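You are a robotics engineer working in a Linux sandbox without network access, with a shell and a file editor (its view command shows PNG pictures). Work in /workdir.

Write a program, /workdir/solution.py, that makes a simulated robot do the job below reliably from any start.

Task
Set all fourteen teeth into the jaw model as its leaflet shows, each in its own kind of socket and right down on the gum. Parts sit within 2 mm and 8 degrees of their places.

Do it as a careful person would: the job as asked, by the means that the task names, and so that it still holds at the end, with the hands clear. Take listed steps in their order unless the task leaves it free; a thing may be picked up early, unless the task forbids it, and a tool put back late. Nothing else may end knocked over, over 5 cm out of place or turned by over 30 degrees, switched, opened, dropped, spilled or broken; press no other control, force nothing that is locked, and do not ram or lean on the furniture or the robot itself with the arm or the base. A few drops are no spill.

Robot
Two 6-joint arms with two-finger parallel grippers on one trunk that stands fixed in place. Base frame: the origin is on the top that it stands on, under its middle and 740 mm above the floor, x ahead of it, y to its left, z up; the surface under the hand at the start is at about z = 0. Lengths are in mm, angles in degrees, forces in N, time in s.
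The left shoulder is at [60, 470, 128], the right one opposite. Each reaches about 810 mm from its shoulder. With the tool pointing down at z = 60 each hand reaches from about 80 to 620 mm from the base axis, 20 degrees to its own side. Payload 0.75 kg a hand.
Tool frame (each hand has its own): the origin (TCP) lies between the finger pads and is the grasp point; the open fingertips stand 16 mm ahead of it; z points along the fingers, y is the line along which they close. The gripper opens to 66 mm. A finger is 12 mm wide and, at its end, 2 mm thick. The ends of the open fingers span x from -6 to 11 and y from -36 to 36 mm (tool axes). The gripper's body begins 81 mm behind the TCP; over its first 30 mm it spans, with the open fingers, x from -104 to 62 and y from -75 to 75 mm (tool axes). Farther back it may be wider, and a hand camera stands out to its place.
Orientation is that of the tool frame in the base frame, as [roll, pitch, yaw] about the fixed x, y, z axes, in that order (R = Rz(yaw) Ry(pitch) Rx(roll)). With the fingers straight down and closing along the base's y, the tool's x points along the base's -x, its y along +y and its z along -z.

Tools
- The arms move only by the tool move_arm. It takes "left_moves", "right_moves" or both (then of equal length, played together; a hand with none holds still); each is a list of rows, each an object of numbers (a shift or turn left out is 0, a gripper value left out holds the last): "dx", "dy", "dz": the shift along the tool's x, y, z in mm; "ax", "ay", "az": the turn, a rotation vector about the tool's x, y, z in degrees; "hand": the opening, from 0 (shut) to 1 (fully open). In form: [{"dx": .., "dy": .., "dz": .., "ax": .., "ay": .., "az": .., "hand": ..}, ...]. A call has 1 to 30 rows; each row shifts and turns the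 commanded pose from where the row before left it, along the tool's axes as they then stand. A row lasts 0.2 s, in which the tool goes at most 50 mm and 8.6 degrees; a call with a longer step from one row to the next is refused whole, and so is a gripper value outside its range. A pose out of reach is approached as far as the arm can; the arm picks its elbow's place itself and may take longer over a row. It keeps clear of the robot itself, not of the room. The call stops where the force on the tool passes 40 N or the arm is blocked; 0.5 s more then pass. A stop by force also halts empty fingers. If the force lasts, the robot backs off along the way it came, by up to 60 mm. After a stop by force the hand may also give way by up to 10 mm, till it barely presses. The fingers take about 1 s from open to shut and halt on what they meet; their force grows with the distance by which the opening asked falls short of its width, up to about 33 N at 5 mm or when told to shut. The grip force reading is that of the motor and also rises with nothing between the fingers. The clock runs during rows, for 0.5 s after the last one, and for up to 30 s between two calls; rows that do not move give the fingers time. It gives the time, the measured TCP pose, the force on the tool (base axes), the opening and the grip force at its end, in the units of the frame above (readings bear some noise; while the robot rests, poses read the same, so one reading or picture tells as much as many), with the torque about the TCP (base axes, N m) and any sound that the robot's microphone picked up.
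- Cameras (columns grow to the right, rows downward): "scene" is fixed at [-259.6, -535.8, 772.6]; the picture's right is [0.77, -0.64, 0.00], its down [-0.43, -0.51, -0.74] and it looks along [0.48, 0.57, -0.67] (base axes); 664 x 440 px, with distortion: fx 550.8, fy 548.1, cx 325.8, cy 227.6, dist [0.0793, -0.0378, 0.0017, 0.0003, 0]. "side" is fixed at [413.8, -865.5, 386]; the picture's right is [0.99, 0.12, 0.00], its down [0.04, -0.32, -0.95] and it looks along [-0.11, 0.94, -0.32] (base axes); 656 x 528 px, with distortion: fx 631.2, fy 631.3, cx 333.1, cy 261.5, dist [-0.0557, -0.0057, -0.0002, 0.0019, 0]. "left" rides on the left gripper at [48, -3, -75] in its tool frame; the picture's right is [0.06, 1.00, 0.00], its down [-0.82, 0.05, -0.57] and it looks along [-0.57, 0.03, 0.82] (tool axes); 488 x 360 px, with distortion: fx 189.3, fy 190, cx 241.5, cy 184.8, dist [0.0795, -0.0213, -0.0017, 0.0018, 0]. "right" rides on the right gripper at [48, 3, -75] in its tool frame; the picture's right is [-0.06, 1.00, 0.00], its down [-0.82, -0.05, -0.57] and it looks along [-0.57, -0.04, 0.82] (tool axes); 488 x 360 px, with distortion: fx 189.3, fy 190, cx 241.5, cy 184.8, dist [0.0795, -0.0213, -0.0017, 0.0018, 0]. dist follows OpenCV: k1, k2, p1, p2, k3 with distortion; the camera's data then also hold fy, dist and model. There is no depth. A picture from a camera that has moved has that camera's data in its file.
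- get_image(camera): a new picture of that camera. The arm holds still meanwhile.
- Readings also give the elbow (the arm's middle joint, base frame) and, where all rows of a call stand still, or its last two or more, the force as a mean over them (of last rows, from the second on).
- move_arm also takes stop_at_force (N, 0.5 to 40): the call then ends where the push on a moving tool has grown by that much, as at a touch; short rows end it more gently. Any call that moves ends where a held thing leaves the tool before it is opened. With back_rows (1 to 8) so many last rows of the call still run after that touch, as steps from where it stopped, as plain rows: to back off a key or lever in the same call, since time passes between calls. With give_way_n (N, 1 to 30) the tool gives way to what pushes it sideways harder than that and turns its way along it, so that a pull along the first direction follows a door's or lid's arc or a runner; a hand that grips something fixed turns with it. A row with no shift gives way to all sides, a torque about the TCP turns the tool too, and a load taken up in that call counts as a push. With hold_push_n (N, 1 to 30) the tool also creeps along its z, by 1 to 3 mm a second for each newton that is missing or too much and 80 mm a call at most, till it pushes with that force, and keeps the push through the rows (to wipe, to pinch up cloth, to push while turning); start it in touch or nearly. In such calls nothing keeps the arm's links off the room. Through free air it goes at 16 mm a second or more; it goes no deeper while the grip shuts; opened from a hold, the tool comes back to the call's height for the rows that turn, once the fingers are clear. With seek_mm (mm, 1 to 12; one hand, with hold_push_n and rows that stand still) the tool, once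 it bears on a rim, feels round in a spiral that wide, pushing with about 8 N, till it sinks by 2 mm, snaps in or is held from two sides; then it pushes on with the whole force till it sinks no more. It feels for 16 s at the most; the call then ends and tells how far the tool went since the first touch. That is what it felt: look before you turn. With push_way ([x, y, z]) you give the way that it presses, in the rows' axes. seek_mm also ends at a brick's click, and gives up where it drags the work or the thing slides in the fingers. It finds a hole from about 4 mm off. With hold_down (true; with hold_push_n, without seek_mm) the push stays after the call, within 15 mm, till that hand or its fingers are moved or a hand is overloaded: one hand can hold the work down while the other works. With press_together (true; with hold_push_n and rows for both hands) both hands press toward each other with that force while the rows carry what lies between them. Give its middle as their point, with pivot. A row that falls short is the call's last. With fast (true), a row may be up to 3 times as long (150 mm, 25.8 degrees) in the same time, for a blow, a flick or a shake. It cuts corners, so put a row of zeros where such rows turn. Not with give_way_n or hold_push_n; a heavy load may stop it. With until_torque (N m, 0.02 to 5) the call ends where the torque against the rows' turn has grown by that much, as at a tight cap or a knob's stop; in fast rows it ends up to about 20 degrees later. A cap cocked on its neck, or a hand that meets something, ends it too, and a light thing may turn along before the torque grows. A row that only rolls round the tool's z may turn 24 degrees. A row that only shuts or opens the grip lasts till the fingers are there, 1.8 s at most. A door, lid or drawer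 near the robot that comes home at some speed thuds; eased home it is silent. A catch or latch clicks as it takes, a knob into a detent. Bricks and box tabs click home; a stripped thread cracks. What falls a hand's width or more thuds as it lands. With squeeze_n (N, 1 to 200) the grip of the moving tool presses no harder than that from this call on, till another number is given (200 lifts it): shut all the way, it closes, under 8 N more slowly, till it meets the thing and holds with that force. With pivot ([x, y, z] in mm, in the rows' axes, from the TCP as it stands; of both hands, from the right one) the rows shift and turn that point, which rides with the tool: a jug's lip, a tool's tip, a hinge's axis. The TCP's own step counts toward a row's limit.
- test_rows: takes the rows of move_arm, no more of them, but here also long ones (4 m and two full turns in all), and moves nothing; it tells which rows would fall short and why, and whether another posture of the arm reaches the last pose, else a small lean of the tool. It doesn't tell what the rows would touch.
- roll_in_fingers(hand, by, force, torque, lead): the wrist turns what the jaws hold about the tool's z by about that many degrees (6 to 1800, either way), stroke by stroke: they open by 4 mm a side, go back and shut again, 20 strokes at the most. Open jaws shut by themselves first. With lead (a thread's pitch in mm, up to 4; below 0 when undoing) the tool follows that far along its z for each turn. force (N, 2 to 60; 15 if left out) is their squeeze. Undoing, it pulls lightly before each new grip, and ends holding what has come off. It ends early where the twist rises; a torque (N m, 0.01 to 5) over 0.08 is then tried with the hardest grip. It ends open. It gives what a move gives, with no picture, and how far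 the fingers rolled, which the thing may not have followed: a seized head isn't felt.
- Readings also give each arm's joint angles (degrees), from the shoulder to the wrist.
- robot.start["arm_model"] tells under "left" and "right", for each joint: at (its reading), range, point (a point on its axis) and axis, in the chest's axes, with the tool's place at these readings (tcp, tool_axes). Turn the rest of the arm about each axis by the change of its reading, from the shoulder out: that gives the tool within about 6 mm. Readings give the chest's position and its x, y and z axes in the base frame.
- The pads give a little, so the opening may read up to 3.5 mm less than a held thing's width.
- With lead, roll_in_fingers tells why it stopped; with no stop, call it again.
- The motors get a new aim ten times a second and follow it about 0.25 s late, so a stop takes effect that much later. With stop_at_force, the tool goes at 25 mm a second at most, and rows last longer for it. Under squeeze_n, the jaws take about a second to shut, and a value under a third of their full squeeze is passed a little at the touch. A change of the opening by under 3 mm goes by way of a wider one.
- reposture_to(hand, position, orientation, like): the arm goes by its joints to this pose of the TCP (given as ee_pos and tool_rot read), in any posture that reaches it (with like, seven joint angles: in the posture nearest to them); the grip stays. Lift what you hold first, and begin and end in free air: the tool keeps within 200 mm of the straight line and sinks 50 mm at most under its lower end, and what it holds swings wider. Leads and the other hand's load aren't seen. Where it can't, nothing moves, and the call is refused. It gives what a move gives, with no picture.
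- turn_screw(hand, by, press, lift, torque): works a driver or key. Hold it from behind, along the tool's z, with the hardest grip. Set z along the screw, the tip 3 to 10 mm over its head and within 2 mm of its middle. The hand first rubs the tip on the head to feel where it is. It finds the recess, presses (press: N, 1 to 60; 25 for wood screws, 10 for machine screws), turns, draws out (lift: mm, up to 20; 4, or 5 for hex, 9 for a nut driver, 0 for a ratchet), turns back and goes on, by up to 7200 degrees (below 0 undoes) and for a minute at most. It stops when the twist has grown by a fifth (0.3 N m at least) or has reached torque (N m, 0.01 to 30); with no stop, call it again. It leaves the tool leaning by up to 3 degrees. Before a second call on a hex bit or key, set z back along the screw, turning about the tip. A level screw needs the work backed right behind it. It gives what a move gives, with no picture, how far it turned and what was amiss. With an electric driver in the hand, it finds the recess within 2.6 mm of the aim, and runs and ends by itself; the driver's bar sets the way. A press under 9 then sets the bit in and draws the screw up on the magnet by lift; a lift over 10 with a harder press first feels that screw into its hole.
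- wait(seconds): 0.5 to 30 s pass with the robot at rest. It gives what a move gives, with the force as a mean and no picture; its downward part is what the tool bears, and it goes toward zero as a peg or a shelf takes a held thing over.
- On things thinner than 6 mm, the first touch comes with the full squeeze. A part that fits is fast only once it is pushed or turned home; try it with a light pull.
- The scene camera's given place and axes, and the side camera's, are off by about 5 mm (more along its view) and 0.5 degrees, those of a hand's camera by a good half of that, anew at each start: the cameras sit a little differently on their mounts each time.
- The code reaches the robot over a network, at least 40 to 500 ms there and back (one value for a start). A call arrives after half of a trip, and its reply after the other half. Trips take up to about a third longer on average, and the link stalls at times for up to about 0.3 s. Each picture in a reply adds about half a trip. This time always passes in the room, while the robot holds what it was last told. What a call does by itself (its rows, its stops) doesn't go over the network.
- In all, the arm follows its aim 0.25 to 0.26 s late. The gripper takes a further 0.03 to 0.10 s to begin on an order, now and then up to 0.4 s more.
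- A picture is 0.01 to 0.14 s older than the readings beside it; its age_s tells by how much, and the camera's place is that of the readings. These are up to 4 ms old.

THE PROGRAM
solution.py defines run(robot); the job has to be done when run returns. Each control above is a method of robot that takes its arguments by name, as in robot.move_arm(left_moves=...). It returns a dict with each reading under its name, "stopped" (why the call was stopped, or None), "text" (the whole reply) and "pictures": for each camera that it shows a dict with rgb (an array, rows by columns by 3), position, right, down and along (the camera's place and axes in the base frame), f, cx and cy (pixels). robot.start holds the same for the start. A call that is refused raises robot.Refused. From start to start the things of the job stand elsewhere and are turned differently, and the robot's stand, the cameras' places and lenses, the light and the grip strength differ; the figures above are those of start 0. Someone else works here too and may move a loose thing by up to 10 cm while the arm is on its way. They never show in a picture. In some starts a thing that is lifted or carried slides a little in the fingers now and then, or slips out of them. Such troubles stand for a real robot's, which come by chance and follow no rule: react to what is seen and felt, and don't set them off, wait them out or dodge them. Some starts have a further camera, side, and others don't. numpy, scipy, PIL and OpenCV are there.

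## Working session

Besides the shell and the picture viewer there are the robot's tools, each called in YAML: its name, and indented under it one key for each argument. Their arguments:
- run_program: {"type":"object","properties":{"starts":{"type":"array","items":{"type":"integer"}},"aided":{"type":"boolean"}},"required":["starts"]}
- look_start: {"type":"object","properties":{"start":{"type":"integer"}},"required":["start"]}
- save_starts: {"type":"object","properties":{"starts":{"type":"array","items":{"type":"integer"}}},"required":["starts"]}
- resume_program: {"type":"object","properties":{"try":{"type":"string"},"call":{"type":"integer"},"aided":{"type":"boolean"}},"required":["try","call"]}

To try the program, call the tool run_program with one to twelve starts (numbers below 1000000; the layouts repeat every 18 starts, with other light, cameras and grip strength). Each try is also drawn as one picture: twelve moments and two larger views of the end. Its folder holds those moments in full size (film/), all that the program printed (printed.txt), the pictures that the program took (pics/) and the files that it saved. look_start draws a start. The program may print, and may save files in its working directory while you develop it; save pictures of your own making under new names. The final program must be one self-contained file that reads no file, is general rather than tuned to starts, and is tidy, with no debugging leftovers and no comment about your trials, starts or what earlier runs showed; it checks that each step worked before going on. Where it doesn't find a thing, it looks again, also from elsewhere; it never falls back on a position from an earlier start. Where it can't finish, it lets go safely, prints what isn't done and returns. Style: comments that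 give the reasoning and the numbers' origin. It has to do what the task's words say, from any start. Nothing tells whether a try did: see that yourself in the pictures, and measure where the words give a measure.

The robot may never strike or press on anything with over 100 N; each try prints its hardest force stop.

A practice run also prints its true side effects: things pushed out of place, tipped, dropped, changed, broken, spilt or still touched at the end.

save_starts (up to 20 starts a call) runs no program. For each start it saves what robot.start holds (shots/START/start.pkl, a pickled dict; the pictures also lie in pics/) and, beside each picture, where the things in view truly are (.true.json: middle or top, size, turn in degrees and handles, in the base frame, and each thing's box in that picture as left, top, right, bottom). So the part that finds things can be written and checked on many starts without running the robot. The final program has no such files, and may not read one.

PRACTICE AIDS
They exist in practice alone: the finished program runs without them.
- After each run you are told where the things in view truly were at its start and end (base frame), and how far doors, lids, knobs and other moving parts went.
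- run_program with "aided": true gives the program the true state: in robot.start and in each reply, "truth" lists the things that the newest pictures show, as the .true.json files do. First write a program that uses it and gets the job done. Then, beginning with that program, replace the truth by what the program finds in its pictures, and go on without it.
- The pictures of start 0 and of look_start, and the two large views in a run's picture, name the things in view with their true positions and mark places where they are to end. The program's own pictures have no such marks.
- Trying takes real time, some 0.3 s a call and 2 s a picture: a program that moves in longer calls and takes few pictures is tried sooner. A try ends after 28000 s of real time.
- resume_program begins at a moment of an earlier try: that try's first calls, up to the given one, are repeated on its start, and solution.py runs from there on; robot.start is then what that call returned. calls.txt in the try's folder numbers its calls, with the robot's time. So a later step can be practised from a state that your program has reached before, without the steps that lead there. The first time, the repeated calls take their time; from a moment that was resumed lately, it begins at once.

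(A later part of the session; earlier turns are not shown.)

```bash
cd /workdir; cat src/e_arm.py src/f_calib.py src/g_room.py
```

```text
# -------------------------------------------------------------------- arms

def read_pose(reply, side):
    tool = pose(reply[side + "_ee_pos"])
    tool[:3, :3] = Rotation.from_euler("xyz", reply[side + "_tool_rot"], degrees=True).as_matrix()
    return tool


class Arm:
    """One arm, steered in joint angles.

    Three sets of angles are kept apart: aim (what the motors were told), read
    (what they report) and joints (read plus the calibrated zero errors)."""

    # Friction makes a joint rest short of its aim; on turning back, the aim has
    # to cross this much dead band before the joint follows (measured in free air).
    SLACK = np.array([0.2, 1.1, 0.8, 0.3, 0.45, 0.4])
    ROW_MM, ROW_DEGREES = 40, 8      # a little under the limits of one row

    def __init__(self, robot, side):
        self.robot, self.side = robot, side
        self.take_readings(robot.start)
        self.aim = self.read.copy()
        self.heading = np.zeros(6)      # the way each joint was last driven
        self.bias = np.zeros(6)         # the middle of its dead band: aim minus read
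        self.zero = np.zeros(6)
        self.mount = (inverse(read_pose(robot.start, side))
                      @ stated_camera(robot.start["pictures"][side]))

    def take_readings(self, reply):
        self.reply = reply
        self.read = solve_joints(self.side, read_pose(reply, self.side))
        self.opening = reply[self.side + "_width"]
        self.force = np.array(reply[self.side + "_force"])

    @property
    def joints(self):
        return self.read + self.zero

    @property
    def tool(self):
        return forward(self.side, self.joints)

    def rows_between(self, start, end, row_mm):
        count = 1
        while True:
            poses = [forward(self.side, q) for q in np.linspace(start, end, count + 1)]
            steps = np.array([offset(a, b) for a, b in zip(poses, poses[1:])])
            excess = max(np.linalg.norm(steps[:, :3], axis=1).max() / row_mm,
                         np.linalg.norm(steps[:, 3:], axis=1).max() / self.ROW_DEGREES)
            if excess <= 1:
                return [dict(zip(("dx", "dy", "dz", "ax", "ay", "az"), map(float, s))) for s in steps]
            count = int(np.ceil(count * excess))

    def play(self, rows, **options):
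        for first in range(0, len(rows), 30):
            try:
                reply = self.robot.move_arm(**{self.side + "_moves": rows[first:first + 30]}, **options)
            except self.robot.Refused as refusal:
                self.aim = self.read.copy()
                raise Trouble(f"a move was refused: {refusal}") from refusal
            self.take_readings(reply)
            if reply["stopped"] or any("out of reach" in key for key in reply):
                self.aim, self.heading = self.read.copy(), np.zeros(6)
                raise Trouble(f"the {self.side} arm stopped: {reply['stopped'] or 'out of reach'}")

    def send(self, aims, row_mm=ROW_MM, **options):
        rows = [row for a, b in zip([self.aim] + aims, aims) for row in self.rows_between(a, b, row_mm)]
        self.aim = aims[-1]
        self.play(rows, **options)

    def aims_for(self, waypoints):
        """Aims that lead each joint through the waypoints by its friction."""
        aims, here = [], self.joints
        for there in waypoints:
            heading = np.where(np.abs(there - here) > 0.02, np.sign(there - here), self.heading)
            lead = self.bias + heading * self.SLACK / 2 - self.zero
            if np.any(heading != self.heading):
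                aims.append(here + lead)
            aims.append(there + lead)
            here, self.heading = there, heading
        return aims

    def follow(self, waypoints, row_mm=ROW_MM, learn=0.5):
        """Go through these joint angles; in free air, learn from where it ends."""
        moved = np.abs(waypoints[-1] - self.joints) + np.ptp(waypoints, axis=0) > 0.25
        self.send(self.aims_for(waypoints), row_mm)
        self.bias += learn * moved * np.clip(waypoints[-1] - self.joints, -1, 1)

    def slopes(self, joints, point):
        """How far a point of the tool moves for a degree of each joint."""
        here = carry(forward(self.side, joints), point)
        return np.array([carry(forward(self.side, joints + 0.01 * e), point) - here
                         for e in np.eye(6)]).T / 0.01

    def stroke(self, tool, point, rise):
        """Waypoints on which a point of the tool comes straight down to its place.

        Small steps end at random within a joint's stick and slip, but a joint
        that slides in steadily stops within about 0.15 degrees. So every joint
        gets a run-up, and elbow and wrist cancel what that adds sideways."""
        goal = solve_joints(self.side, tool)
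        run = goal - solve_joints(self.side, shifted(tool, (0, 0, rise)))
        run[0], run[1], run[5] = 0.3, max(run[1], 0.05 * rise), 0.8
        slopes = self.slopes(goal, point)
        run[2:5] += np.linalg.lstsq(slopes[:, 2:5], [0, 0, -rise] - slopes @ run, rcond=0.05)[0]
        return [goal - part * run for part in (1, 0.75, 0.5, 0.3, 0.12, 0)]

    def push(self, waypoints, point, by):
        """Follow the waypoints and then bear down with a point of the tool.

        If all joints took part, the blocked ones would stick and the others
        drag it aside. So the shoulder pushes, and the wrist keeps it in line."""
        aims = self.aims_for(waypoints)
        last = aims[-1] if aims else self.aim
        step, pushing = np.zeros(6), [1, 3, 4]
        step[pushing] = np.linalg.solve(self.slopes(last + self.zero, point)[:, pushing], [0, 0, -by])
        self.send(aims + [last + step * part for part in (1 / 3, 2 / 3, 1)])

    def straight_up(self, heights):
        return [solve_joints(self.side, shifted(self.tool, (0, 0, height))) for height in heights]

    def grip(self, opening, **options):
        self.play([{"hand": float(np.clip(opening / 66, 0, 1))}], **options)

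    def look(self):
        data = self.robot.get_image(camera=self.side)["pictures"][self.side]
        picture = Picture(data, self.tool @ self.mount)
        Fingers(self.opening).hide_in(picture, self.tool)
        return picture


def calibrate(arms, sightings, jaw, mounts):
    """Find the joints' zero errors, the cameras' mounts and the jaw's place.

    A sighting holds an arm, its read angles and its camera's pose in the jaw's
    frame. mounts are the cameras' poses as measured against the fingers."""
    zero_spread = np.array([1.2, 0.5, 0.5, 3, 3, 3])      # degrees, as the arms come
    mount_spread = np.array([0.4, 0.4, 0.3, 0.2, 0.2, 0.1])
    sighting_spread = np.array([0.7, 0.7, 0.7, 0.2, 0.2, 0.2])

    def unpack(values):
        parts = dict(zip(arms, values[3:].reshape(len(arms), 2, 6)))
        return (jaw @ on_table(*values[:3]),
                {arm: part[0] * zero_spread for arm, part in parts.items()},
                {arm: mounts[arm] @ pose(*(part[1] * mount_spread).reshape(2, 3))
                 for arm, part in parts.items()})

    def errors(values):
        place, zero, mount = unpack(values)
        misses = np.array([offset(forward(arm.side, read + zero[arm]) @ mount[arm], place @ camera)
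                           for arm, read, camera in sightings]) / sighting_spread
        # A sighting that fits none of the others is damped instead of believed.
        misses /= (1 + np.mean(misses ** 2, 1, keepdims=True) / 6) ** 0.4
        return np.r_[values[:3] / 20, values[3:], misses.ravel()]

    jaw, zero, mount = unpack(least_squares(errors, np.zeros(3 + 12 * len(arms)), max_nfev=15).x)
    for arm in arms:
        arm.zero, arm.mount = zero[arm], mount[arm]
    return jaw


# ----------------------------------------------------------- keeping clear

# The hand as convex parts in the tool frame, for y >= 0. A finger's y counts
# from its gripping face. The rail and the housing with the camera follow.
FINGER_PARTS = [np.vstack([grid([-3, 8.5], [0, 2], [16]), grid([-11, 13.6], [0, 13.2], [-10])]),
                np.vstack([grid([-11, 13.6], [0, 13.2], [-10]), grid([-27, 29], [0, 38], [-45, -72])])]
BODY_PARTS = [grid([-27, 31], [-76, 76], [-70, -111]),
              np.vstack([grid([-104, 64], [-28, 28], [-92, -140]), grid([-25, 64], [-28, 28], [-68])])]
FINGER_PLANES, BODY_PLANES = ([np.unique(ConvexHull(part).equations.round(6), axis=0) for part in parts]
                              for parts in (FINGER_PARTS, BODY_PARTS))
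LINK_RADIUS = 45        # of the wrist and the forearm
# Travel keeps this high: a canine in the jaw reaches 68, and an arm sags by up to 12.
TRAVEL_HEIGHT = 80


def hand_corners(opening):
    fingers = np.vstack(FINGER_PARTS) + [0, opening / 2, 0]
    return np.vstack([fingers, fingers * [1, -1, 1], *BODY_PARTS])


def at_travel_height(tool, corners):
    """The pose straight above, where the lowest corner is a little over travel height."""
    return shifted(tool, (0, 0, max(0, TRAVEL_HEIGHT + 4 - carry(tool, corners)[:, 2].min())))


def distance_to_line(points, start, end):
    part = np.clip((points - start) @ (end - start) / np.sum((end - start) ** 2), 0, 1)
    return np.linalg.norm(points - start - part[:, None] * (end - start), axis=1)


class Room:
    """What is known to stand on the table."""

    RACK = np.array([100, 50, 22])      # half length, half width, height
    LEVELS = (0, JAW.PLATE, RACK[2], JAW.TOP)
    LEAFLET = 210                       # half width; it leans back from its foot
    # The post at the origin and the arms' feet: y, radius and height, ring by ring.
    ROUND_THINGS = ([(0, 48, 20), (0, 48, 45), (0, 42, 70), (0, 42, 110)] + [(0, 25, z) for z in range(130, 600, 20)])
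    FEET = [(y, 50, z) for y in (-470, 470) for z in range(30, 200, 25)]

    def __init__(self, jaw):
        self.jaw = jaw
        # Until the leaflet is found, it is taken to be as near as it could stand.
        self.leaflet = on_table(max(jaw[0, 3] + 120, 400), 0)
        self.racks = []
        self.loose = []         # teeth that still have to be set
        self.filled = set()     # numbers of the sockets that hold one

    def hide_seated(self, picture):
        JAW.hide_teeth(picture, self.jaw, self.filled)

    def hide_leaflet(self, picture):
        """It stands like a tent, and its drawings have the teeth's colours."""
        for side in (-1, 1):
            picture.hide(carry(self.leaflet, np.vstack([grid([0, 200], [0, side * self.LEAFLET], [0]),
                                                        grid([90, 120], [0, side * self.LEAFLET], [275])])), 1)

    def before_leaflet(self, eye, point):
        """Whether the leaflet, white and gaudy, is the background of a tooth seen from eye."""
        top = point + [0, 0, 25]
        x, y, _ = carry(inverse(self.leaflet), eye + (top - eye) * eye[2] / (eye[2] - top[2]))
        return x > -8 and abs(y) < self.LEAFLET + 15

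    def on_table(self, place):
        return -40 < place[0] < self.leaflet[0, 3] + 220 and abs(place[1]) < 520

    def levels_near(self, place):
        """The heights of the surfaces that a tooth there could rest on."""
        local = carry(inverse(self.jaw), place)
        levels = [] if inside_outline(0.85 * JAW.CORNERS, local) else [0]
        if inside_outline(1.1 * JAW.CORNERS, local):
            levels.append(JAW.PLATE)
        if np.linalg.norm((JAW.ridge - local)[:, :2], axis=1).min() < 22:
            levels.append(JAW.TOP)
        for rack in self.racks:
            if (np.abs(carry(inverse(rack), place)) - self.RACK)[:2].max() < 8:
                levels.append(self.RACK[2])
        return levels

    def leaflet_points(self, foot):
        across, up = grid(np.linspace(-self.LEAFLET, self.LEAFLET, 29), np.arange(0, 301, 15)).T
        return carry(foot, np.c_[up * np.cos(np.radians(72)), across, up])

    def obstacles(self, skip=None):
        """Points on all things but one tooth, each with the distance to keep from it."""
        around = np.radians(np.arange(0, 360, 20))
        things = [(self.leaflet_points(self.leaflet), 12),
                  # Another job's leaflet stands in line with it, right of the teeth.
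                  (self.leaflet_points(on_table(self.leaflet[0, 3] - 20, -540)), 12),
                  (np.array([[(60 if y else 0) + r * np.cos(a), y + r * np.sin(a), z]
                             for y, r, z in self.ROUND_THINGS + self.FEET for a in around]), 12),
                  (carry(self.jaw, JAW.solid), 1)]
        # A fingertip that grazes a rack's top does no harm.
        top = grid(np.linspace(-1, 1, 29), np.linspace(-1, 1, 15), [1]) * self.RACK
        things += [(carry(rack, top), -1) for rack in self.racks]
        things += [(carry(tooth.pose, tooth.kind.solid), 3) for tooth in self.loose if tooth is not skip]
        things += [(carry(JAW.seat(self.jaw, n), JAW.sockets[n][0].solid), 0.5) for n in self.filled if n != skip]
        return Obstacles(np.vstack([points for points, _ in things]),
                         np.concatenate([np.full(len(points), margin) for points, margin in things]),
                         self.leaflet[0, 3] + 195)

    def note(self, seen, keep=None):
        """Enter a sighting, unless the tooth is already known from a better one."""
        same = [tooth for tooth in self.loose if tooth.may_be(seen)]
        if all(seen.trust > tooth.trust and tooth is not keep for tooth in same):
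            seen.failures = max((tooth.failures for tooth in same), default=0)
            self.loose = [tooth for tooth in self.loose if tooth not in same] + [seen]

    def empty_sockets(self, kind):
        return [n for n, socket in enumerate(JAW.sockets) if socket[0] is kind and n not in self.filled]

    def keep_likeliest(self):
        """There are no more loose teeth than empty sockets; the rest only look alike."""
        ranked = sorted(self.loose, key=lambda tooth: -tooth.trust)
        self.loose = [tooth for kind in KINDS
                      for tooth in [t for t in ranked if t.kind is kind][:len(self.empty_sockets(kind))]]


class Obstacles:
    # A wall runs along the table's left end, just past the arm's foot. Right of
    # the teeth lie another job's parts, up to 60 mm high.
    WALL_FOR_HAND, WALL_FOR_ELBOW = 545, 505
    PARTS_FROM, PARTS_HEIGHT = -270, 70
    BODY = np.vstack(BODY_PARTS)

    def __init__(self, points, margins, far_wall):
        self.points, self.margins, self.far_wall = points, margins, far_wall

    def gap(self, side, joints, opening):
        """The room that arm and hand have to spare; below zero they are too near."""
        tool = forward(side, joints)
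        palm, wrist = carry(tool, [[0, 0, -130], [0, 0, -WRIST_TO_TCP]])
        elbow = elbow_at(side, joints)
        x, y, z = carry(tool, self.BODY).T
        gaps = [self.far_wall - x, self.WALL_FOR_HAND - y, [self.WALL_FOR_ELBOW - elbow[1]], z - 10,
                np.maximum(y - self.PARTS_FROM, z - self.PARTS_HEIGHT)]
        high = self.points[:, 2] > palm[2] - 80
        gaps += [distance_to_line(self.points[high], wrist, end) - LINK_RADIUS - self.margins[high]
                 for end in (palm, elbow)]
        local = carry(inverse(tool), self.points)
        local[:, 1] = np.abs(local[:, 1])
        near = np.all(np.abs(local - [-20, 0, -60]) < 110, 1)
        for parts, sideways in ((BODY_PLANES, 0), (FINGER_PLANES, opening / 2)):
            points = local[near] - [0, sideways, 0]
            gaps += [(points @ planes[:, :3].T + planes[:, 3]).max(1) - self.margins[near] for planes in parts]
        return np.concatenate(gaps).min(initial=30)

    def hides(self, eye, point):
        """Whether something stands in the line of sight."""
        return distance_to_line(self.points, eye, point + 22 * unit(eye - point)).min() < 9

    def route(self, side, start, goal, opening, corners, dice):
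        """Waypoints from start to goal on which the corners stay at travel height.

        If the straight way in joint angles is not free, it goes higher, and at
        last it tries detours at random, the shortest first."""
        def lowest(joints):
            return carry(forward(side, joints), corners)[:, 2].min()

        def raised(joints, by, inward):
            tool = forward(side, joints)
            toward = unit((SHOULDER[side] - tool[:3, 3]) * [1, 1, 0])
            return solve_joints(side, shifted(tool, by * (inward * toward + [0, 0, 1])))

        def length(step):
            return np.linalg.norm(step * [1, 1, 1, 0.5, 0.5, 0.3])

        def ways():
            yield []
            for by, inward in itertools.product((20, 50, 100), (0.4, 0)):
                yield [raised(start, by, inward), raised(goal, by, inward)]
            for parts, spread in (([0.5], 12), ([0.5], 25), ([0.2, 0.8], 18)):
                along = start + np.outer(parts, goal - start)
                detours = along + dice.normal((0, -spread, 0, 0, 0, 0), spread, (80, *along.shape))
                yield from map(list, sorted(detours, key=lambda way: length(way - along)))

        # An end that is already a little too near or too low is no reason to refuse.
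        floor = min(TRAVEL_HEIGHT, lowest(start)) - 3
        least = min(0, self.gap(side, start, opening), max(-5, self.gap(side, goal, opening))) - 3
        for way in ways():
            if all(within(TRAVEL_RANGE, q) and lowest(q) > floor for q in way):
                stops = [start] + way + [goal]
                steps = [q for a, b in zip(stops, stops[1:]) for q in np.linspace(a, b, 2 + int(length(b - a) / 2.5))]
                if all(lowest(q) > floor for q in steps) and all(self.gap(side, q, opening) > least for q in steps):
                    return stops[1:]
        return None
```

```bash
cd /workdir; cat src/h_plan.py src/i_load.py; cat expbase.py dev_solution.py rec.py
```

```text
# ---------------------------------------------------------------- planning

FINGERTIPS = np.array([Fingers.MIDDLE, 0, Fingers.TIP])
PLAY = 9        # the least by which the fingers open beyond a tooth's width


def grasps(kind, endwise):
    """Tool poses in the tooth's frame, with the fingertips 5 mm past its belly.

    A tooth that lies along a wall leaves no room beside it, but can be taken by its ends."""
    tips = pose(np.array([0, 0, 5]) - FINGERTIPS)
    poses = [tool_pose(kind.belly, yaw, tilt) @ tips for yaw in (0, 180, 90, 270) for tilt in range(-180, 180, 15)]
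    if endwise:
        poses += [pose((0, 0, kind.height / 2), (end, 0, 0)) @ tool_pose((0, 0, 0), 0, tilt) @ tips @ pose((x, 0, 0))
                  for end in (90, -90) for tilt in range(-180, 180, 15) for x in (-3, 0, 3)]
    return poses


def lean_of(tool):
    return np.degrees(np.arccos(np.clip(-tool[2, 2], -1, 1)))


class Planner:
    """Finds the way of one tooth into a socket.

    An arm reaches little more than its own half of the jaw, the fingers only
    fit in from cheek and tongue, and a lying tooth has to be stood up. So the
    tooth may have to be put down and gripped anew; stops counts how often.
    A plan is a tuple that begins with its cost, which is infinite for none."""

    NO_PLAN = (np.inf,)

    def __init__(self, room, tooth, failed, slack, endwise=False):
        self.room, self.kind, self.failed, self.slack = room, tooth.kind, failed, slack
        self.obstacles = room.obstacles(skip=tooth)
        self.grasps = grasps(self.kind, endwise)
        self.known = {}

    def effort(self, side, tool, held, steepest):
        """The cost of coming straight down to a pose: least when upright and with room."""
        lean = lean_of(tool)
        if lean > steepest + 2 * self.slack or abs(tool[2, 1]) > 0.3:
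            return np.inf
        joints = solve_joints(side, tool)
        if not within(WORK_RANGE + [[-self.slack], [self.slack / 2]], joints):
            return np.inf
        width = self.kind.width(held)
        opening = width + PLAY
        top = at_travel_height(tool, np.vstack([hand_corners(opening), carry(held, self.kind.solid)]))
        above = [solve_joints(side, t) for t in (shifted(tool, (0, 0, 12)), shifted(tool, (0, 0, 28)), top)]
        if not within(TRAVEL_RANGE, above):
            return np.inf
        gap = np.inf
        for step, jaws in [(step, opening) for step in [joints] + above] + [(joints, width - 1)]:
            gap = min(gap, self.obstacles.gap(side, step, jaws))
            if gap < -self.slack:
                return np.inf
        # What has failed is not tried again while there is another way.
        tried = sum(side == arm and np.linalg.norm(offset(tool, other)) < 14 for arm, other in self.failed)
        return lean / 10 + (max(0, 52 - joints[2]) + max(0, 35 - joints[4])) / 8 + max(0, 4 - gap) / 2 + 5 * tried

    def spots(self):
        """Free places in the middle of the table, the roomiest first."""
        places = grid(np.arange(110, 460, 15), np.arange(-225, 226, 15), [0])
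        low = self.obstacles.points[self.obstacles.points[:, 2] < 120, :2]
        free = cKDTree(low).query(places[:, :2])[0]
        spots = []
        for index in np.argsort(np.abs(places[:, 1]) / 8 - np.minimum(free, 60)):
            if free[index] > 28 and all(np.linalg.norm(places[index] - spot) > 50 for spot in spots):
                spots.append(places[index])
        return spots[:14]

    def remembered(self, key, find, *arguments):
            self.known[key] = find(*arguments)

    def into_socket(self, side, held):
        """(cost, the socket's number, its pose in the jaw turned to suit the grip)."""
        plans = [self.NO_PLAN]
        if abs(held[1, 1]) > 0.95:
            for number, flip in itertools.product(self.room.empty_sockets(self.kind), (0, 180)):
                socket = JAW.sockets[number][1] @ on_table(0, 0, flip)
                tool = self.room.jaw @ socket @ pose((0, 0, -JAW.DEPTH)) @ inverse(held)
                plans.append((self.effort(side, tool, held, 33), number, socket))
        return min(plans, key=lambda plan: plan[0])

    def onto_table(self, side, held, stops):
        """(cost, None, the tooth's pose), from where it goes on with so many stops.

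        With stops below zero, any free place will do."""
        attitudes = [(0, 0)] + [(90, side) for side in (0, 90, 180, 270) if stops]
        best, usable = self.NO_PLAN, 0
        for index, spot in enumerate(self.spots):
            before = best[0]
            for tilt, turn in attitudes:
                resting = self.kind.resting(0, tilt, turn)
                if lean_of(resting @ inverse(held)) > 52:
                    continue
                for yaw in range(0, 360, 30):
                    place = on_table(*spot[:2], yaw) @ resting
                    cost = self.effort(side, place @ inverse(held), held, 52) + index / 5 + tilt / 90
                    if cost < best[0] and stops >= 0:
                        cost += self.remembered((index, tilt, turn, yaw, stops), self.pick, place, stops)[0]
                    best = min(best, (cost, None, place), key=lambda plan: plan[0])
            usable += before < np.inf
            if usable == 2:
                break
        return best

    def deliver(self, side, held, stops):
        return self.onto_table(side, held, stops - 1) if stops else self.into_socket(side, held)

    def pick(self, place, stops):
        """(cost, arm, grasp) for a tooth at this pose."""
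        options = []
        for side, (index, grasp) in itertools.product(SHOULDER, enumerate(self.grasps)):
            if stops or (abs(grasp[1, 1]) > 0.95 and lean_of(grasp) < 33):
                options.append((self.effort(side, place @ grasp, inverse(grasp), 58), side, index))
        best = self.NO_PLAN
        for cost, side, index in sorted(options):
            if cost >= best[0] or (stops and best[0] < np.inf and cost + 4 >= best[0]):
                break
            held = inverse(self.grasps[index])
            cost += self.remembered((side, index, stops), self.deliver, side, held, stops)[0]
            best = min(best, (cost, side, self.grasps[index]), key=lambda plan: plan[0])
        return best


class Load:
    """A tooth in the fingers; held is its pose in the tool frame.

    It can slide in the fingers and pivot between their pads. Over the jaw it
    lies in shadow and in front of its like, so a large change seen there is
    only a reason to measure it again over the bare table."""

    def __init__(self, tooth, tool, stops):
        self.tooth, self.kind, self.origin, self.stops = tooth, tooth.kind, tool, stops
        self.misses = self.measures = self.goes = 0
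        self.known = False      # whether held can be relied on
        # The flat pads centre the tooth and turn it square to themselves.
        held = inverse(tool) @ tooth.pose
        axis = np.abs(held[1, :3]).argmax()
        self.middle = self.kind.belly if axis < 2 else np.array([0, 0, self.kind.height / 2])
        across = held[:3, axis] * np.sign(held[1, axis])
        square = pose(carry(held, self.middle) * [1, 0, 1], np.degrees(np.cross(across, [0, 1, 0])))
        self.as_gripped = square @ shifted(held, -held[:3, 3]) @ pose(-self.middle)
        self.held = self.measured = self.as_gripped

    def best_fit(self, picture, tool, starts, wobble):
        """Each start is a slide along the tool's x and z and a pitch, from the last measure."""
        whole = copy.copy(picture)
        whole.unmask()
        middle = pose(carry(self.measured, self.middle))
        fits = []
        for x, z, pitch in starts:
            pivot = tool @ middle @ pose((x, 0, z))
            guess = pivot @ pose(turn=(0, pitch, 0)) @ inverse(middle) @ self.measured
            fits.append(Fit(whole, self.kind, guess, (0.6, 0.6, 1.5, 1, wobble, 2), (3, 3, 2, 2), pivot))
        best = max(fits, key=lambda fit: fit.share)
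        return best.share, inverse(tool) @ best.pose

    def near_and_far(self, picture, tool):
        """The best fit if it has at most slid a little, and the best one if it has been knocked."""
        far = near = self.best_fit(picture, tool, [(0, 0, 0), (0, 3, 0)], 0.7 * self.tooth.wobble)
        if near[0] < 0.84:
            pitches = [-60, -45, -33, -22, -13, -6, 0, 6, 13, 22, 33, 45, 60]
            far = self.best_fit(picture, tool, grid([-4, 0, 4], [0, 6], pitches), 3)
        log(' inhand', round(near[0], 2), offset(self.measured, near[1]), *([] if far is near else ['alt', round(far[0], 2), offset(self.measured, far[1])]))  #dbg
        return near, far

    def measure(self, picture, tool):
        near, far = self.near_and_far(picture, tool)
        self.held = self.measured = far[1] if far[0] > max(near[0] + 0.06, 0.72) else near[1]
        self.known = True
        self.measures += 1

    def check(self, picture, tool):
        near, far = self.near_and_far(picture, tool)
        # Each false alarm makes the next one need more.
        if far[0] > max(near[0] + 0.04 + 0.06 * self.measures, 0.68):
            self.known = False
            raise Trouble(f"the {self.kind.name} seems to have shifted in the fingers")
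        if near[0] > 0.72:
            self.held = near[1]


import glob as _g, os as _o
_src=''.join(open(n).read() for n in sorted(_g.glob(_o.environ.get('SRC','/workdir/src')+'/*.py')))
exec(compile(_src,'/tmp/all_src.py','exec')); open('/tmp/all_src.py','w').write(_src)
import pickle
np.set_printoptions(precision=2,suppress=True,linewidth=200,legacy='1.25')
class DBG: out=None; robot=None; events=[]
def log(*a):
    k=DBG.robot.k if DBG.robot else 0
    print(f'[{k}]',*a,file=DBG.out,flush=True)
def event(name,**kw): DBG.events.append((name,DBG.robot.k if DBG.robot else 0,kw))
import sys; sys.path.insert(0,'/workdir')
import expbase as E, pickle, time, traceback
from rec import Rec
def run(robot):
    robot=Rec(robot); E.DBG.robot=robot; E.DBG.out=open('log.txt','w'); E.DBG.events=[]; t=time.process_time(); said=[]
    def pr(*a): E.log('PRINT',*a); said.append(' '.join(map(str,a)))
    E.print=lambda *a,**k: print(*a,**k) if 'file' in k else pr(*a)
    open('src.txt','w').write(E._src)
    try: E.run(robot)
    except Exception: traceback.print_exc(file=E.DBG.out); print(traceback.format_exc()[-400:])
    finally: pickle.dump(E.DBG.events,open('events.pkl','wb')); E.DBG.out.flush()
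    print('calls',robot.k,'cpu',round(time.process_time()-t),'misses',open('log.txt').read().count('MISS'),'troubles',len(said)); print('\n'.join(s[:110] for s in said[:6]))
import pickle, numpy as np, cv2
def _pack(r):
    if not isinstance(r,dict) or not r.get('pictures'): return r
    return {**r,'pictures':{c:{**p,'rgb':cv2.imencode('.png',p['rgb'],[cv2.IMWRITE_PNG_COMPRESSION,1])[1]} for c,p in r['pictures'].items()}}
def unpack(r):
    if not isinstance(r,dict) or not r.get('pictures'): return r
    return {**r,'pictures':{c:{**p,'rgb':cv2.imdecode(p['rgb'],cv2.IMREAD_COLOR) if p['rgb'].ndim<3 else p['rgb']} for c,p in r['pictures'].items()}}
def read(path):
    out=[]
    with open(path,'rb') as f:
        while True:
            try: out.append(pickle.load(f))
            except Exception: return out
class End(BaseException): pass
class Rec:
    """records every call; can replay the first n of an earlier record"""
    def __init__(s,robot,replay=None,n=10**9,out='rec.pkl'):
        s.r=robot; s.old=read(replay) if replay else None; s.n=n; s.k=0; s.f=open(out,'wb') if out else None
        s.start=unpack(s.old[0][2]) if replay else robot.start; s.put('start',{},s.start)
        s.Refused=robot.Refused if robot else type('Refused',(Exception,),{})
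    def put(s,name,kw,r):
        s.last=r
        if isinstance(r,dict) and 'truth' in r: s.truth=r['truth']
        if s.f: pickle.dump((name,kw,_pack(r)),s.f); s.f.flush()
    def __getattr__(s,name):
        if name.startswith('_') or name=='truth': raise AttributeError(name)
        def call(**kw):
            s.k+=1; k=s.k
            if s.old and k<=s.n:
                if k>=len(s.old): raise End('end of record')
                if s.old[k][0]!=name: raise End(f'replay diverged at {k}: {s.old[k][0]} vs {name}')
                r=unpack(s.old[k][2])
            else:
                try: r=getattr(s.r,name)(**kw)
                except s.Refused as e: r=('refused',str(e))
            s.put(name,kw,r)
            if isinstance(r,tuple): raise s.Refused(r[1])
            return r
        return call
```

```bash
cd /workdir; cat src/j_job.py
```

```text
# ------------------------------------------------------------------ the job

class Job:
    # Out of the other arm's way, and high over whatever stands at the table's ends.
    PARK = {"left": (230, 455, 200), "right": (230, -455, 200)}
    # Six views an arm cover its half of the table; y counts outward.
    VIEWS = ((300, 110), (110, 110), (160, 270), (330, 310), (480, 290), (440, 90))

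    def __init__(self, robot):
        self.robot = robot
        self.arms = {side: Arm(robot, side) for side in SHOULDER}
        self.active = None      # the arm that is out over the table
        self.load = None        # what its fingers hold
        self.room = Room(on_table(300, 0))
        self.dice = np.random.default_rng(0)
        self.lost_at = None     # where a tooth was last seen before it went missing
        self.failed = []        # arm and tool pose of grips that did not work

    # ---- getting about

    def corners(self, arm):
        corners = hand_corners(arm.opening)
        if self.load and arm is self.active:
            corners = np.vstack([corners, carry(self.load.held, self.load.kind.solid)])
        return corners

    def rise(self, arm):
        """Straight up to travel height, and a little more, as the arm then sags."""
        height = TRAVEL_HEIGHT - carry(arm.tool, self.corners(arm))[:, 2].min()
        if height > 4:
            arm.follow(arm.straight_up(np.linspace(0, height + 10, 5)[1:]), row_mm=20, learn=0)

    def travel(self, arm, tool, obstacles=None):
        """Go to a pose at travel height; False if there is no way."""
        obstacles = obstacles or self.room.obstacles()
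        way = obstacles.route(arm.side, arm.joints, solve_joints(arm.side, tool), arm.opening, self.corners(arm))
        if way:
            arm.follow(way)
        return bool(way)

    def hover(self, arm, tool):
        if not self.travel(arm, at_travel_height(tool, self.corners(arm))):
            raise Trouble(f"the {arm.side} arm finds no way there")

    def park(self, arm):
        self.rise(arm)
        self.hover(arm, tool_pose(self.PARK[arm.side]))

    def use(self, side):
        if self.active and self.active.side != side:
            self.park(self.active)
        self.active = self.arms[side]
        return self.active

    def look_at(self, arm, point, spot, vary=0, skip=None, slant=0):
        """A picture taken with the point at this spot of the tool frame, or None.

        The nearest upright posture is preferred; vary brings in others. slant
        is the least angle between the line of sight and the vertical."""
        if arm.opening < 60:
            arm.grip(66)
        obstacles, corners = self.room.obstacles(), self.corners(arm)
        in_the_way = self.room.obstacles(skip)
        views = []
        for turn in grid(np.arange(0, 360, 20), [-30, -15, 0, 15, 30], [-20, 0, 20]):
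            tool = at_travel_height(tool_pose(point, *turn) @ pose(-np.array(spot)), corners)
            joints = solve_joints(arm.side, tool)
            if within(WORK_RANGE, joints):
                steep = unit((tool @ arm.mount)[:3, 3] - point)[2] > np.cos(np.radians(slant))
                cost = np.abs(joints - arm.joints).max() / 3 + np.linalg.norm(turn[1:]) + 200 * steep
                views.append((cost + vary * self.dice.uniform(0, 100), tool, joints))
        for _, tool, joints in sorted(views, key=lambda view: view[0]):
            if (obstacles.gap(arm.side, joints, arm.opening) > 8
                    and not in_the_way.hides((tool @ arm.mount)[:3, 3], point)
                    and self.travel(arm, tool, obstacles)):
                return arm.look()
        return None

    def sides_for(self, point):
        """Both arms, the one on the point's side first."""
        return ("left", "right") if point[1] > 0 else ("right", "left")

    # ---- getting ready

    def measure_mount(self, arm):
        """The camera's true pose on the hand, from where it sees the fingers."""
        picture = arm.look()
        picture.unmask()
        fit = Fit(picture, Fingers(arm.opening), arm.tool, (4, 4, 4, 0.35, 0.35, 0.35),
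                  (20, 20, 12, 8, 4, 2, 2), pivot=picture.camera)
        log('mount', fit.share)  #dbg
        if fit.share > 0.7:
            arm.mount = inverse(fit.pose) @ picture.camera
        return fit.share > 0.7

    def overview(self):
        """The scene camera's picture, with both arms out of it, and the jaw's rough pose there."""
        if self.active:
            self.park(self.active)
            self.active = None
        data = self.robot.get_image(camera="scene")["pictures"]["scene"]
        picture = Picture(data, stated_camera(data))
        return picture, search_jaw(picture, (300, 0), 260, np.arange(0, 360, 3))[1]

    def calibrate_arms(self, mounts):
        """Each arm looks at the jaw from six postures. Returns the pictures."""
        sightings, pictures = [], []
        for side in self.arms:
            arm, count = self.use(side), 0
            for _ in range(12):
                spot = self.dice.uniform((-40, -35, 75), (15, 35, 140))
                picture = self.look_at(arm, self.room.jaw[:3, 3] + [0, 0, 45], spot, vary=3)
                fit = picture and find_jaw(picture, self.room.jaw, 50, 12)
                log(side, fit and (round(fit.share, 2), round(fit.count), offset(self.room.jaw, fit.pose)))  #dbg
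                if fit:
                    sightings.append((arm, arm.read, inverse(fit.pose) @ picture.camera))
                    pictures.append(picture)
                    self.room.jaw = calibrate(list(mounts), sightings, self.room.jaw, mounts)
                    count += 1
                if count == 6:
                    break
            if count < 4:
                raise Trouble(f"the {side} camera hardly sees the jaw")
        for picture, (_, _, camera) in zip(pictures, sightings):
            picture.camera = self.room.jaw @ camera
        return pictures

    def prepare(self):
        """Calibrate cameras and arms, and place the leaflet."""
        for arm in self.arms.values():
            self.park(arm)
            # The black fingers show against the table, but not against every part of it.
            for shift in ((-60, 0, 0), (40, 0, 30), None):
                if self.measure_mount(arm) or not shift:
                    break
                self.hover(arm, shifted(arm.tool, shift))
        mounts = {arm: arm.mount for arm in self.arms.values()}
        _, before = self.overview()
        self.room = Room(before)
        pictures = self.calibrate_arms(mounts)
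        scene, after = self.overview()
        moved = offset(before, after)
        log('scene jaw moved', moved)  #dbg
        if np.linalg.norm(moved[:2]) > 5 or abs(moved[5]) > 4:
            raise Trouble("the jaw was moved during the calibration")
        self.room.leaflet = find_leaflet(pictures + [scene])
        log('leaflet', self.room.leaflet[:2, 3], yaw_of(self.room.leaflet))  #dbg

    def survey(self, vary=0):
        """Look over the whole table and list anew what is on it."""
        room, pictures = self.room, []
        for side in sorted(self.arms, key=lambda side: self.arms[side] is not self.active):
            arm, outward = self.use(side), np.sign(SHOULDER[side][1])
            for x, y in self.VIEWS:
                point = np.array([x, outward * y, 45]) + vary * self.dice.uniform(-40, 40, 3) * [1, 1, 0]
                pictures.append(self.look_at(arm, point, (-10, 0, 130), vary))
        pictures = [picture for picture in pictures if picture]
        room.leaflet = find_leaflet(pictures)
        for picture in pictures:
            room.hide_leaflet(picture)
        room.racks = find_racks(copy.deepcopy(pictures), room.jaw)
        room.loose = []
        for picture in pictures:
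            for tooth in find_teeth(picture, room):
                room.note(tooth)
        room.keep_likeliest()
        log('survey', len(pictures), 'leaflet', room.leaflet[:2, 3], yaw_of(room.leaflet), [(t.kind.name[0], *t.place[:2].round().astype(int).tolist(), round(float(t.quality), 2)) for t in room.loose])  #dbg

    def search(self, point):
        """Look round the place where a tooth went missing, and in the jaw."""
        for side in self.sides_for(point):
            arm = self.use(side)
            pictures = [self.look_at(arm, np.r_[point[:2], 45], (-10, 0, 130), vary) for vary in (0, 2)]
            for picture in filter(None, pictures):
                for tooth in find_teeth(picture, self.room, point, 200):
                    self.room.note(tooth)
            if any(pictures):
                return

    # ---- taking a tooth

    def examine(self, tooth):
        """Look at a tooth from near by until its pose is sure, and return it as seen."""
        room, sightings, looks = self.room, [], 0
        for side in self.sides_for(tooth.place):
            while looks < 4 and (sightings or looks < 2):
                # Seen too steeply, a molar's crown hides its root.
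                picture = self.look_at(self.use(side), tooth.place, (-55, 0, 70), looks > 0, tooth, slant=33)
                if not picture:
                    break
                looks += 1
                found = find_teeth(picture, room, tooth.place, 90)
                seen = min((other for other in found if other.kind is tooth.kind and other.quality > 0.75
                            and np.linalg.norm(other.place - tooth.place) < 30),
                           key=lambda other: np.linalg.norm(other.place - tooth.place), default=None)
                log(' examine', side, tooth.place, seen and (seen.place, round(seen.quality, 2), 'tilt', round(180 - lean_of(seen.pose))), 'others', len(found))  #dbg
                for other in found:
                    if other is not seen:
                        room.note(other, keep=tooth)
                if seen and ((seen.upright and seen.quality > 0.88)
                             or any(seen.agrees_with(other) for other in sightings)):
                    seen.failures = tooth.failures
                    room.loose[room.loose.index(tooth)] = seen
                    return seen
                sightings += [seen] if seen else []
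        if not sightings:
            room.loose.remove(tooth)
            self.lost_at = tooth.place
        raise Trouble(f"the {tooth.kind.name} at {tooth.place.round()} is {'unclear' if sightings else 'gone'}")

    def penalty(self, side, tool):
        """A grip that failed is not tried again while there is another."""
        return 4 * sum(side == failed_side and np.linalg.norm(offset(tool, failed)) < 12
                       for failed_side, failed in self.failed)

    def fetch(self, tooth):
        tooth.failures += 1
        tooth = self.examine(tooth)
        planner = Planner(self.room, tooth, slack=min(tooth.failures - 1, 3))
        for stops in range(3):
            cost, *plan = planner.pick(tooth.pose, stops, self.penalty)
            if plan:
                side, grasp = plan
                log(' plan', stops, round(cost, 1), side, 'lean', round(lean_of(tooth.pose @ grasp)))  #dbg
                self.failed.append((side, tooth.pose @ grasp))
                self.pick_up(self.use(side), tooth, grasp)
                self.failed.pop()
                return
        raise Trouble(f"no grip fits the {tooth.kind.name} at {tooth.place.round()}")

    def pick_up(self, arm, tooth, grasp):
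        kind, width = tooth.kind, tooth.kind.width(inverse(grasp))
        obstacles = self.room.obstacles(skip=tooth)
        way = [solve_joints(arm.side, shifted(tooth.pose @ grasp, (0, 0, z))) for z in (0, 12, 28)]
        arm.grip(width + next((play for play in (16, 12)
                               if all(obstacles.gap(arm.side, q, width + play) > 0 for q in way)), PLAY))
        self.hover(arm, tooth.pose @ grasp)

        # A first stroke ends over the tooth. It teaches the arm its friction in
        # this posture, and the picture from there shares the errors of the grip.
        tool = tooth.pose @ grasp
        above = shifted(tool, (0, 0, max(38, 56 - carry(tool, FINGERTIPS)[2])))
        arm.follow(arm.stroke(above, FINGERTIPS, 25), learn=0.7)
        picture = arm.look()
        self.room.hide_seated(picture)
        spread = (5, 5, 1.2, 1, 1, 3) if tooth.upright else (5, 5, 1.2, 3, 3, 3)
        fit = max((Fit(picture, kind, shifted(tooth.pose, shift), spread, (8, 6, 4, 3, 2, 2),
                       pivot=pose(tooth.place + shift)) for shift in grid([-6, 0, 6], [-6, 0, 6], [0])),
                  key=lambda fit: fit.share)
        log(' hover', round(fit.share, 2), round(fit.count), offset(pose(tooth.place), pose(carry(fit.pose, kind.belly)))[:3], fit.change[3:])  #dbg
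        if fit.share < 0.65 or fit.count < 20:
            raise Trouble(f"the {kind.name} is not where it was seen")
        tooth.pose = fit.pose

        tool = tooth.pose @ grasp
        tool = shifted(tool, (0, 0, max(0, 1.5 - carry(tool, hand_corners(arm.opening))[:, 2].min())))
        arm.follow(arm.stroke(tool, FINGERTIPS, 30), learn=0.3)
        miss = carry(arm.tool, FINGERTIPS) - carry(tool, FINGERTIPS)
        if miss[2] > 5 or np.linalg.norm(miss[:2]) > 5:
            raise Trouble(f"the fingers came down {miss.round()} mm off the {kind.name}")
        arm.grip(0)
        log(' grip', miss, arm.opening, round(width, 1))  #dbg
        # The pads give, so a held tooth reads about 2 mm narrower than it is.
        if abs(arm.opening - (width - 2)) > 3.5:
            arm.grip(width + PLAY)
            raise Trouble(f"the fingers missed the {kind.name}")
        self.room.loose.remove(tooth)
        self.load = Load(tooth, arm.tool)
        self.rise(arm)

    # ---- setting it

    def see_load(self, arm):
        """Measure how the tooth sits in the fingers; returns the picture with it masked out."""
        picture = arm.look()
        self.load.check(picture, arm.tool)
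        event('inhand', side=arm.side, tool=arm.tool, camera=picture.camera, kind=self.load.kind.name, gripped=self.load.gripped, held=self.load.held, clean=False, opening=arm.opening)  #dbg
        if not self.load.clear:
            raise Trouble(f"the {self.load.kind.name} seems to have shifted in the fingers")
        picture.hide(carry(arm.tool @ self.load.held, self.load.kind.solid))
        return picture

    def deliver(self):
        """Take the held tooth to a socket, or else to where it can be gripped anew."""
        arm, load = self.active, self.load
        if not load.clear:
            # Where it stood, the bare table lies behind the tooth and shows its outline best.
            if np.linalg.norm((arm.tool - load.origin)[:2, 3]) > 15:
                self.hover(arm, load.origin)
            before = load.gripped  #dbg
            load.measure(arm.look(), arm.tool)
            event('inhand', side=arm.side, tool=arm.tool, camera=arm.tool @ arm.mount, kind=load.kind.name, gripped=before, held=load.held, clean=True, opening=arm.opening)  #dbg
        # A little more is allowed than when the grip was chosen, as no grip is exact.
        planner = Planner(self.room, load.tooth, slack=2 + min(load.tooth.failures - 1, 3))
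        for stops in (0, 1, 2, -1) if load.misses < 6 and load.measures < 6 and load.clear else (1, -1):
            cost, *plan = planner.deliver(arm.side, load.held, stops)
            if plan:
                number, place = plan
                log(' deliver', stops, round(cost, 1), number, place[:3, 3])  #dbg
                return self.put_down(arm, place) if number is None else self.insert(arm, number, place)
        raise Trouble(f"there is no room for the {load.kind.name}")

    def let_go(self, arm):
        arm.grip(self.load.kind.width(self.load.held) + PLAY - 1)
        self.load = None
        self.rise(arm)

    def put_down(self, arm, place):
        load = self.load
        self.hover(arm, place @ inverse(load.held))
        belly = carry(place, load.kind.belly)
        for other in find_teeth(self.see_load(arm), self.room, belly, 60):
            self.room.note(other)
        if any(np.linalg.norm(other.place - belly) < 32 for other in self.room.loose):
            raise Trouble("the place for the tooth is taken")
        foot, tool = carry(load.held, (0, 0, 0)), place @ inverse(load.held)
        arm.follow(arm.stroke(shifted(tool, (0, 0, 12)), foot, 25), learn=0.7)
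        # The table's height is known to 2 mm, so the push goes a little farther.
        arm.push(arm.stroke(tool, foot, 16), foot, 3)
        tooth = Tooth(load.kind, arm.tool @ load.held, 0.7, (arm.tool @ arm.mount)[:3, 3])
        tooth.failures = load.tooth.failures - 1
        log(' put down', offset(place, tooth.pose), arm.force)  #dbg
        self.room.loose.append(tooth)
        self.next = tooth
        self.let_go(arm)

    def sight_socket(self, arm, socket, mouth, rough=False):
        """The socket's mouth and the tooth, measured in one picture so that its errors cancel."""
        room, picture = self.room, self.see_load(arm)
        room.hide_seated(picture)
        spread, reaches = (((4, 4, 2, 0.6, 0.6, 1.2), (10, 8, 6, 4, 3, 2, 2)) if rough
                           else ((2, 2, 1, 0.4, 0.4, 0.6), (6, 4, 3, 2, 2)))
        fit = Fit(picture, JAW, mouth @ inverse(socket), spread, reaches, pivot=mouth)
        log(' jaw', round(fit.share, 2), round(fit.count), fit.change, fit.doubt[:3])  #dbg
        if fit.share < 0.65 or fit.count < 40:
            self.find_jaw_again(picture)
            raise Trouble("the jaw is not where it was")
        mouth = fit.pose @ socket
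        room.jaw = on_table(*mouth[:2, 3], yaw_of(mouth), JAW.TOP) @ inverse(socket)
        return mouth

    def find_jaw_again(self, picture):
        """The jaw is loose and may have been moved, by 100 mm at most."""
        fit = find_jaw(picture, self.room.jaw, 110, 30)
        jaw = fit.pose if fit else self.load and self.overview_with_load()
        log(' jaw again', fit and fit.share, offset(self.room.jaw, jaw))  #dbg
        self.room.jaw = on_table(*jaw[:2, 3], yaw_of(jaw))

    def overview_with_load(self):
        arm = self.active
        _, jaw = self.overview()
        self.active = arm
        return jaw

    def insert(self, arm, number, socket):
        load, room = self.load, self.room

        def stroke(height, rise):
            return arm.stroke(shifted(mouth, (0, 0, height)) @ inverse(load.held), load.held[:3, 3], rise)

        def root():
            return offset(mouth, arm.tool @ load.held)

        mouth = room.jaw @ socket
        self.hover(arm, mouth @ inverse(load.held))
        mouth = self.sight_socket(arm, socket, mouth, rough=True)
        arm.follow(stroke(8, 25), learn=0.7)
        for _ in range(3):
            mouth = self.sight_socket(arm, socket, mouth)
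            # The chamfers take up 2 mm. The stroke is rehearsed until it ends well within that.
            for _ in range(3):
                arm.follow(stroke(5, 16), learn=0.5)
                log('  rehearse', root())  #dbg
                if np.linalg.norm(root()[:2]) < 1:
                    break
            arm.push(stroke(0, 16), load.held[:3, 3], 7)
            log('  push', root(), arm.force)  #dbg
            if -5.5 < root()[2] < -1.2:     # on the chamfers, which need more to draw the hand in
                arm.push([], load.held[:3, 3], 5)
                log('  push2', root(), arm.force)  #dbg
            if root()[2] < -5.5:
                break
            log('  MISS')  #dbg
            load.misses += 1
            arm.follow(arm.straight_up([6, 12]), row_mm=8, learn=0)
        else:
            load.clear = False
            raise Trouble(f"the {load.kind.name} does not go into its socket")

        rest = JAW.DEPTH - 1 + root()[2]
        arm.push(arm.straight_up(-rest * np.array([0.25, 0.5, 0.75, 1])), load.held[:3, 3], 3)
        log('  home', root(), arm.force)  #dbg
        if root()[2] > 2.5 - JAW.DEPTH:
            arm.push([], load.held[:3, 3], 5)
            log('  home2', root(), arm.force)  #dbg
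        if root()[2] > -11 or np.linalg.norm(root()[:2]) > 5:
            load.clear = False
            raise Trouble(f"the {load.kind.name} sticks in its socket")
        event('seated', number=number, socket=socket, mouth=mouth, held=load.held, side=arm.side, tool=arm.tool)  #dbg
        room.filled.add(number)
        self.let_go(arm)
        event('after', number=number, picture=arm.look().camera, jaw=room.jaw, filled=set(room.filled), tool=arm.tool, opening=arm.opening)  #dbg

    # ---- the whole job

    def choose(self, kind):
        """Teeth that were put down come first, then those far out, which one arm alone reaches."""
        teeth = [tooth for tooth in self.room.loose if tooth.kind is kind]
        teeth = sorted(teeth, key=lambda tooth: -tooth.trust)[:len(self.room.empty_sockets(kind))]
        return min(teeth, default=None, key=lambda tooth: (
            tooth.failures, tooth is not getattr(self, 'next', None), -abs(tooth.place[1] - self.room.jaw[1, 3])))

    def step(self, kind):
        """Do the next thing toward filling the sockets of one kind."""
        arm = self.active
        if self.load and arm.opening < 0.6 * self.load.kind.width(self.load.held):
            print(f"The {self.load.kind.name} has slipped out of the fingers.")
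            self.load, self.lost_at = None, arm.tool[:3, 3]
        if arm:
            self.rise(arm)
        if self.load:
            return self.deliver()
        if self.lost_at is not None:
            point, self.lost_at = self.lost_at, None
            return self.search(point)
        tooth = self.choose(kind)
        log('==', kind.name, tooth and tooth.place, 't', arm and arm.reply['time_s'])  #dbg
        if tooth:
            return self.fetch(tooth)
        self.survey(vary=1)

    def work(self):
        for _ in range(4):
            try:
                self.prepare()
                self.survey()
                break
            except Trouble as trouble:
                print(f"Starting over: {trouble}.")
        else:
            return
        for kind in KINDS:
            for _ in range(10 * len(self.room.empty_sockets(kind))):
                if not self.room.empty_sockets(kind):
                    break
                try:
                    self.step(kind)
                except Trouble as trouble:
                    print(f"Trying again: {trouble}.")
            for side in sorted(self.arms, key=lambda side: self.arms[side] is not self.active) if kind in (MOLAR, INCISOR) else []:  #dbg
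                for vary in (0, 2):  #dbg
                    p = self.look_at(self.use(side), self.room.jaw[:3, 3] + [0, 0, 45], (-70, 0, 70), vary, slant=45)  #dbg
                    p and event('inspect', picture=p.camera, jaw=self.room.jaw, filled=set(self.room.filled), tool=self.active.tool, opening=self.active.opening)  #dbg
        self.park(self.active)


def run(robot):
    Job(robot).work()
```

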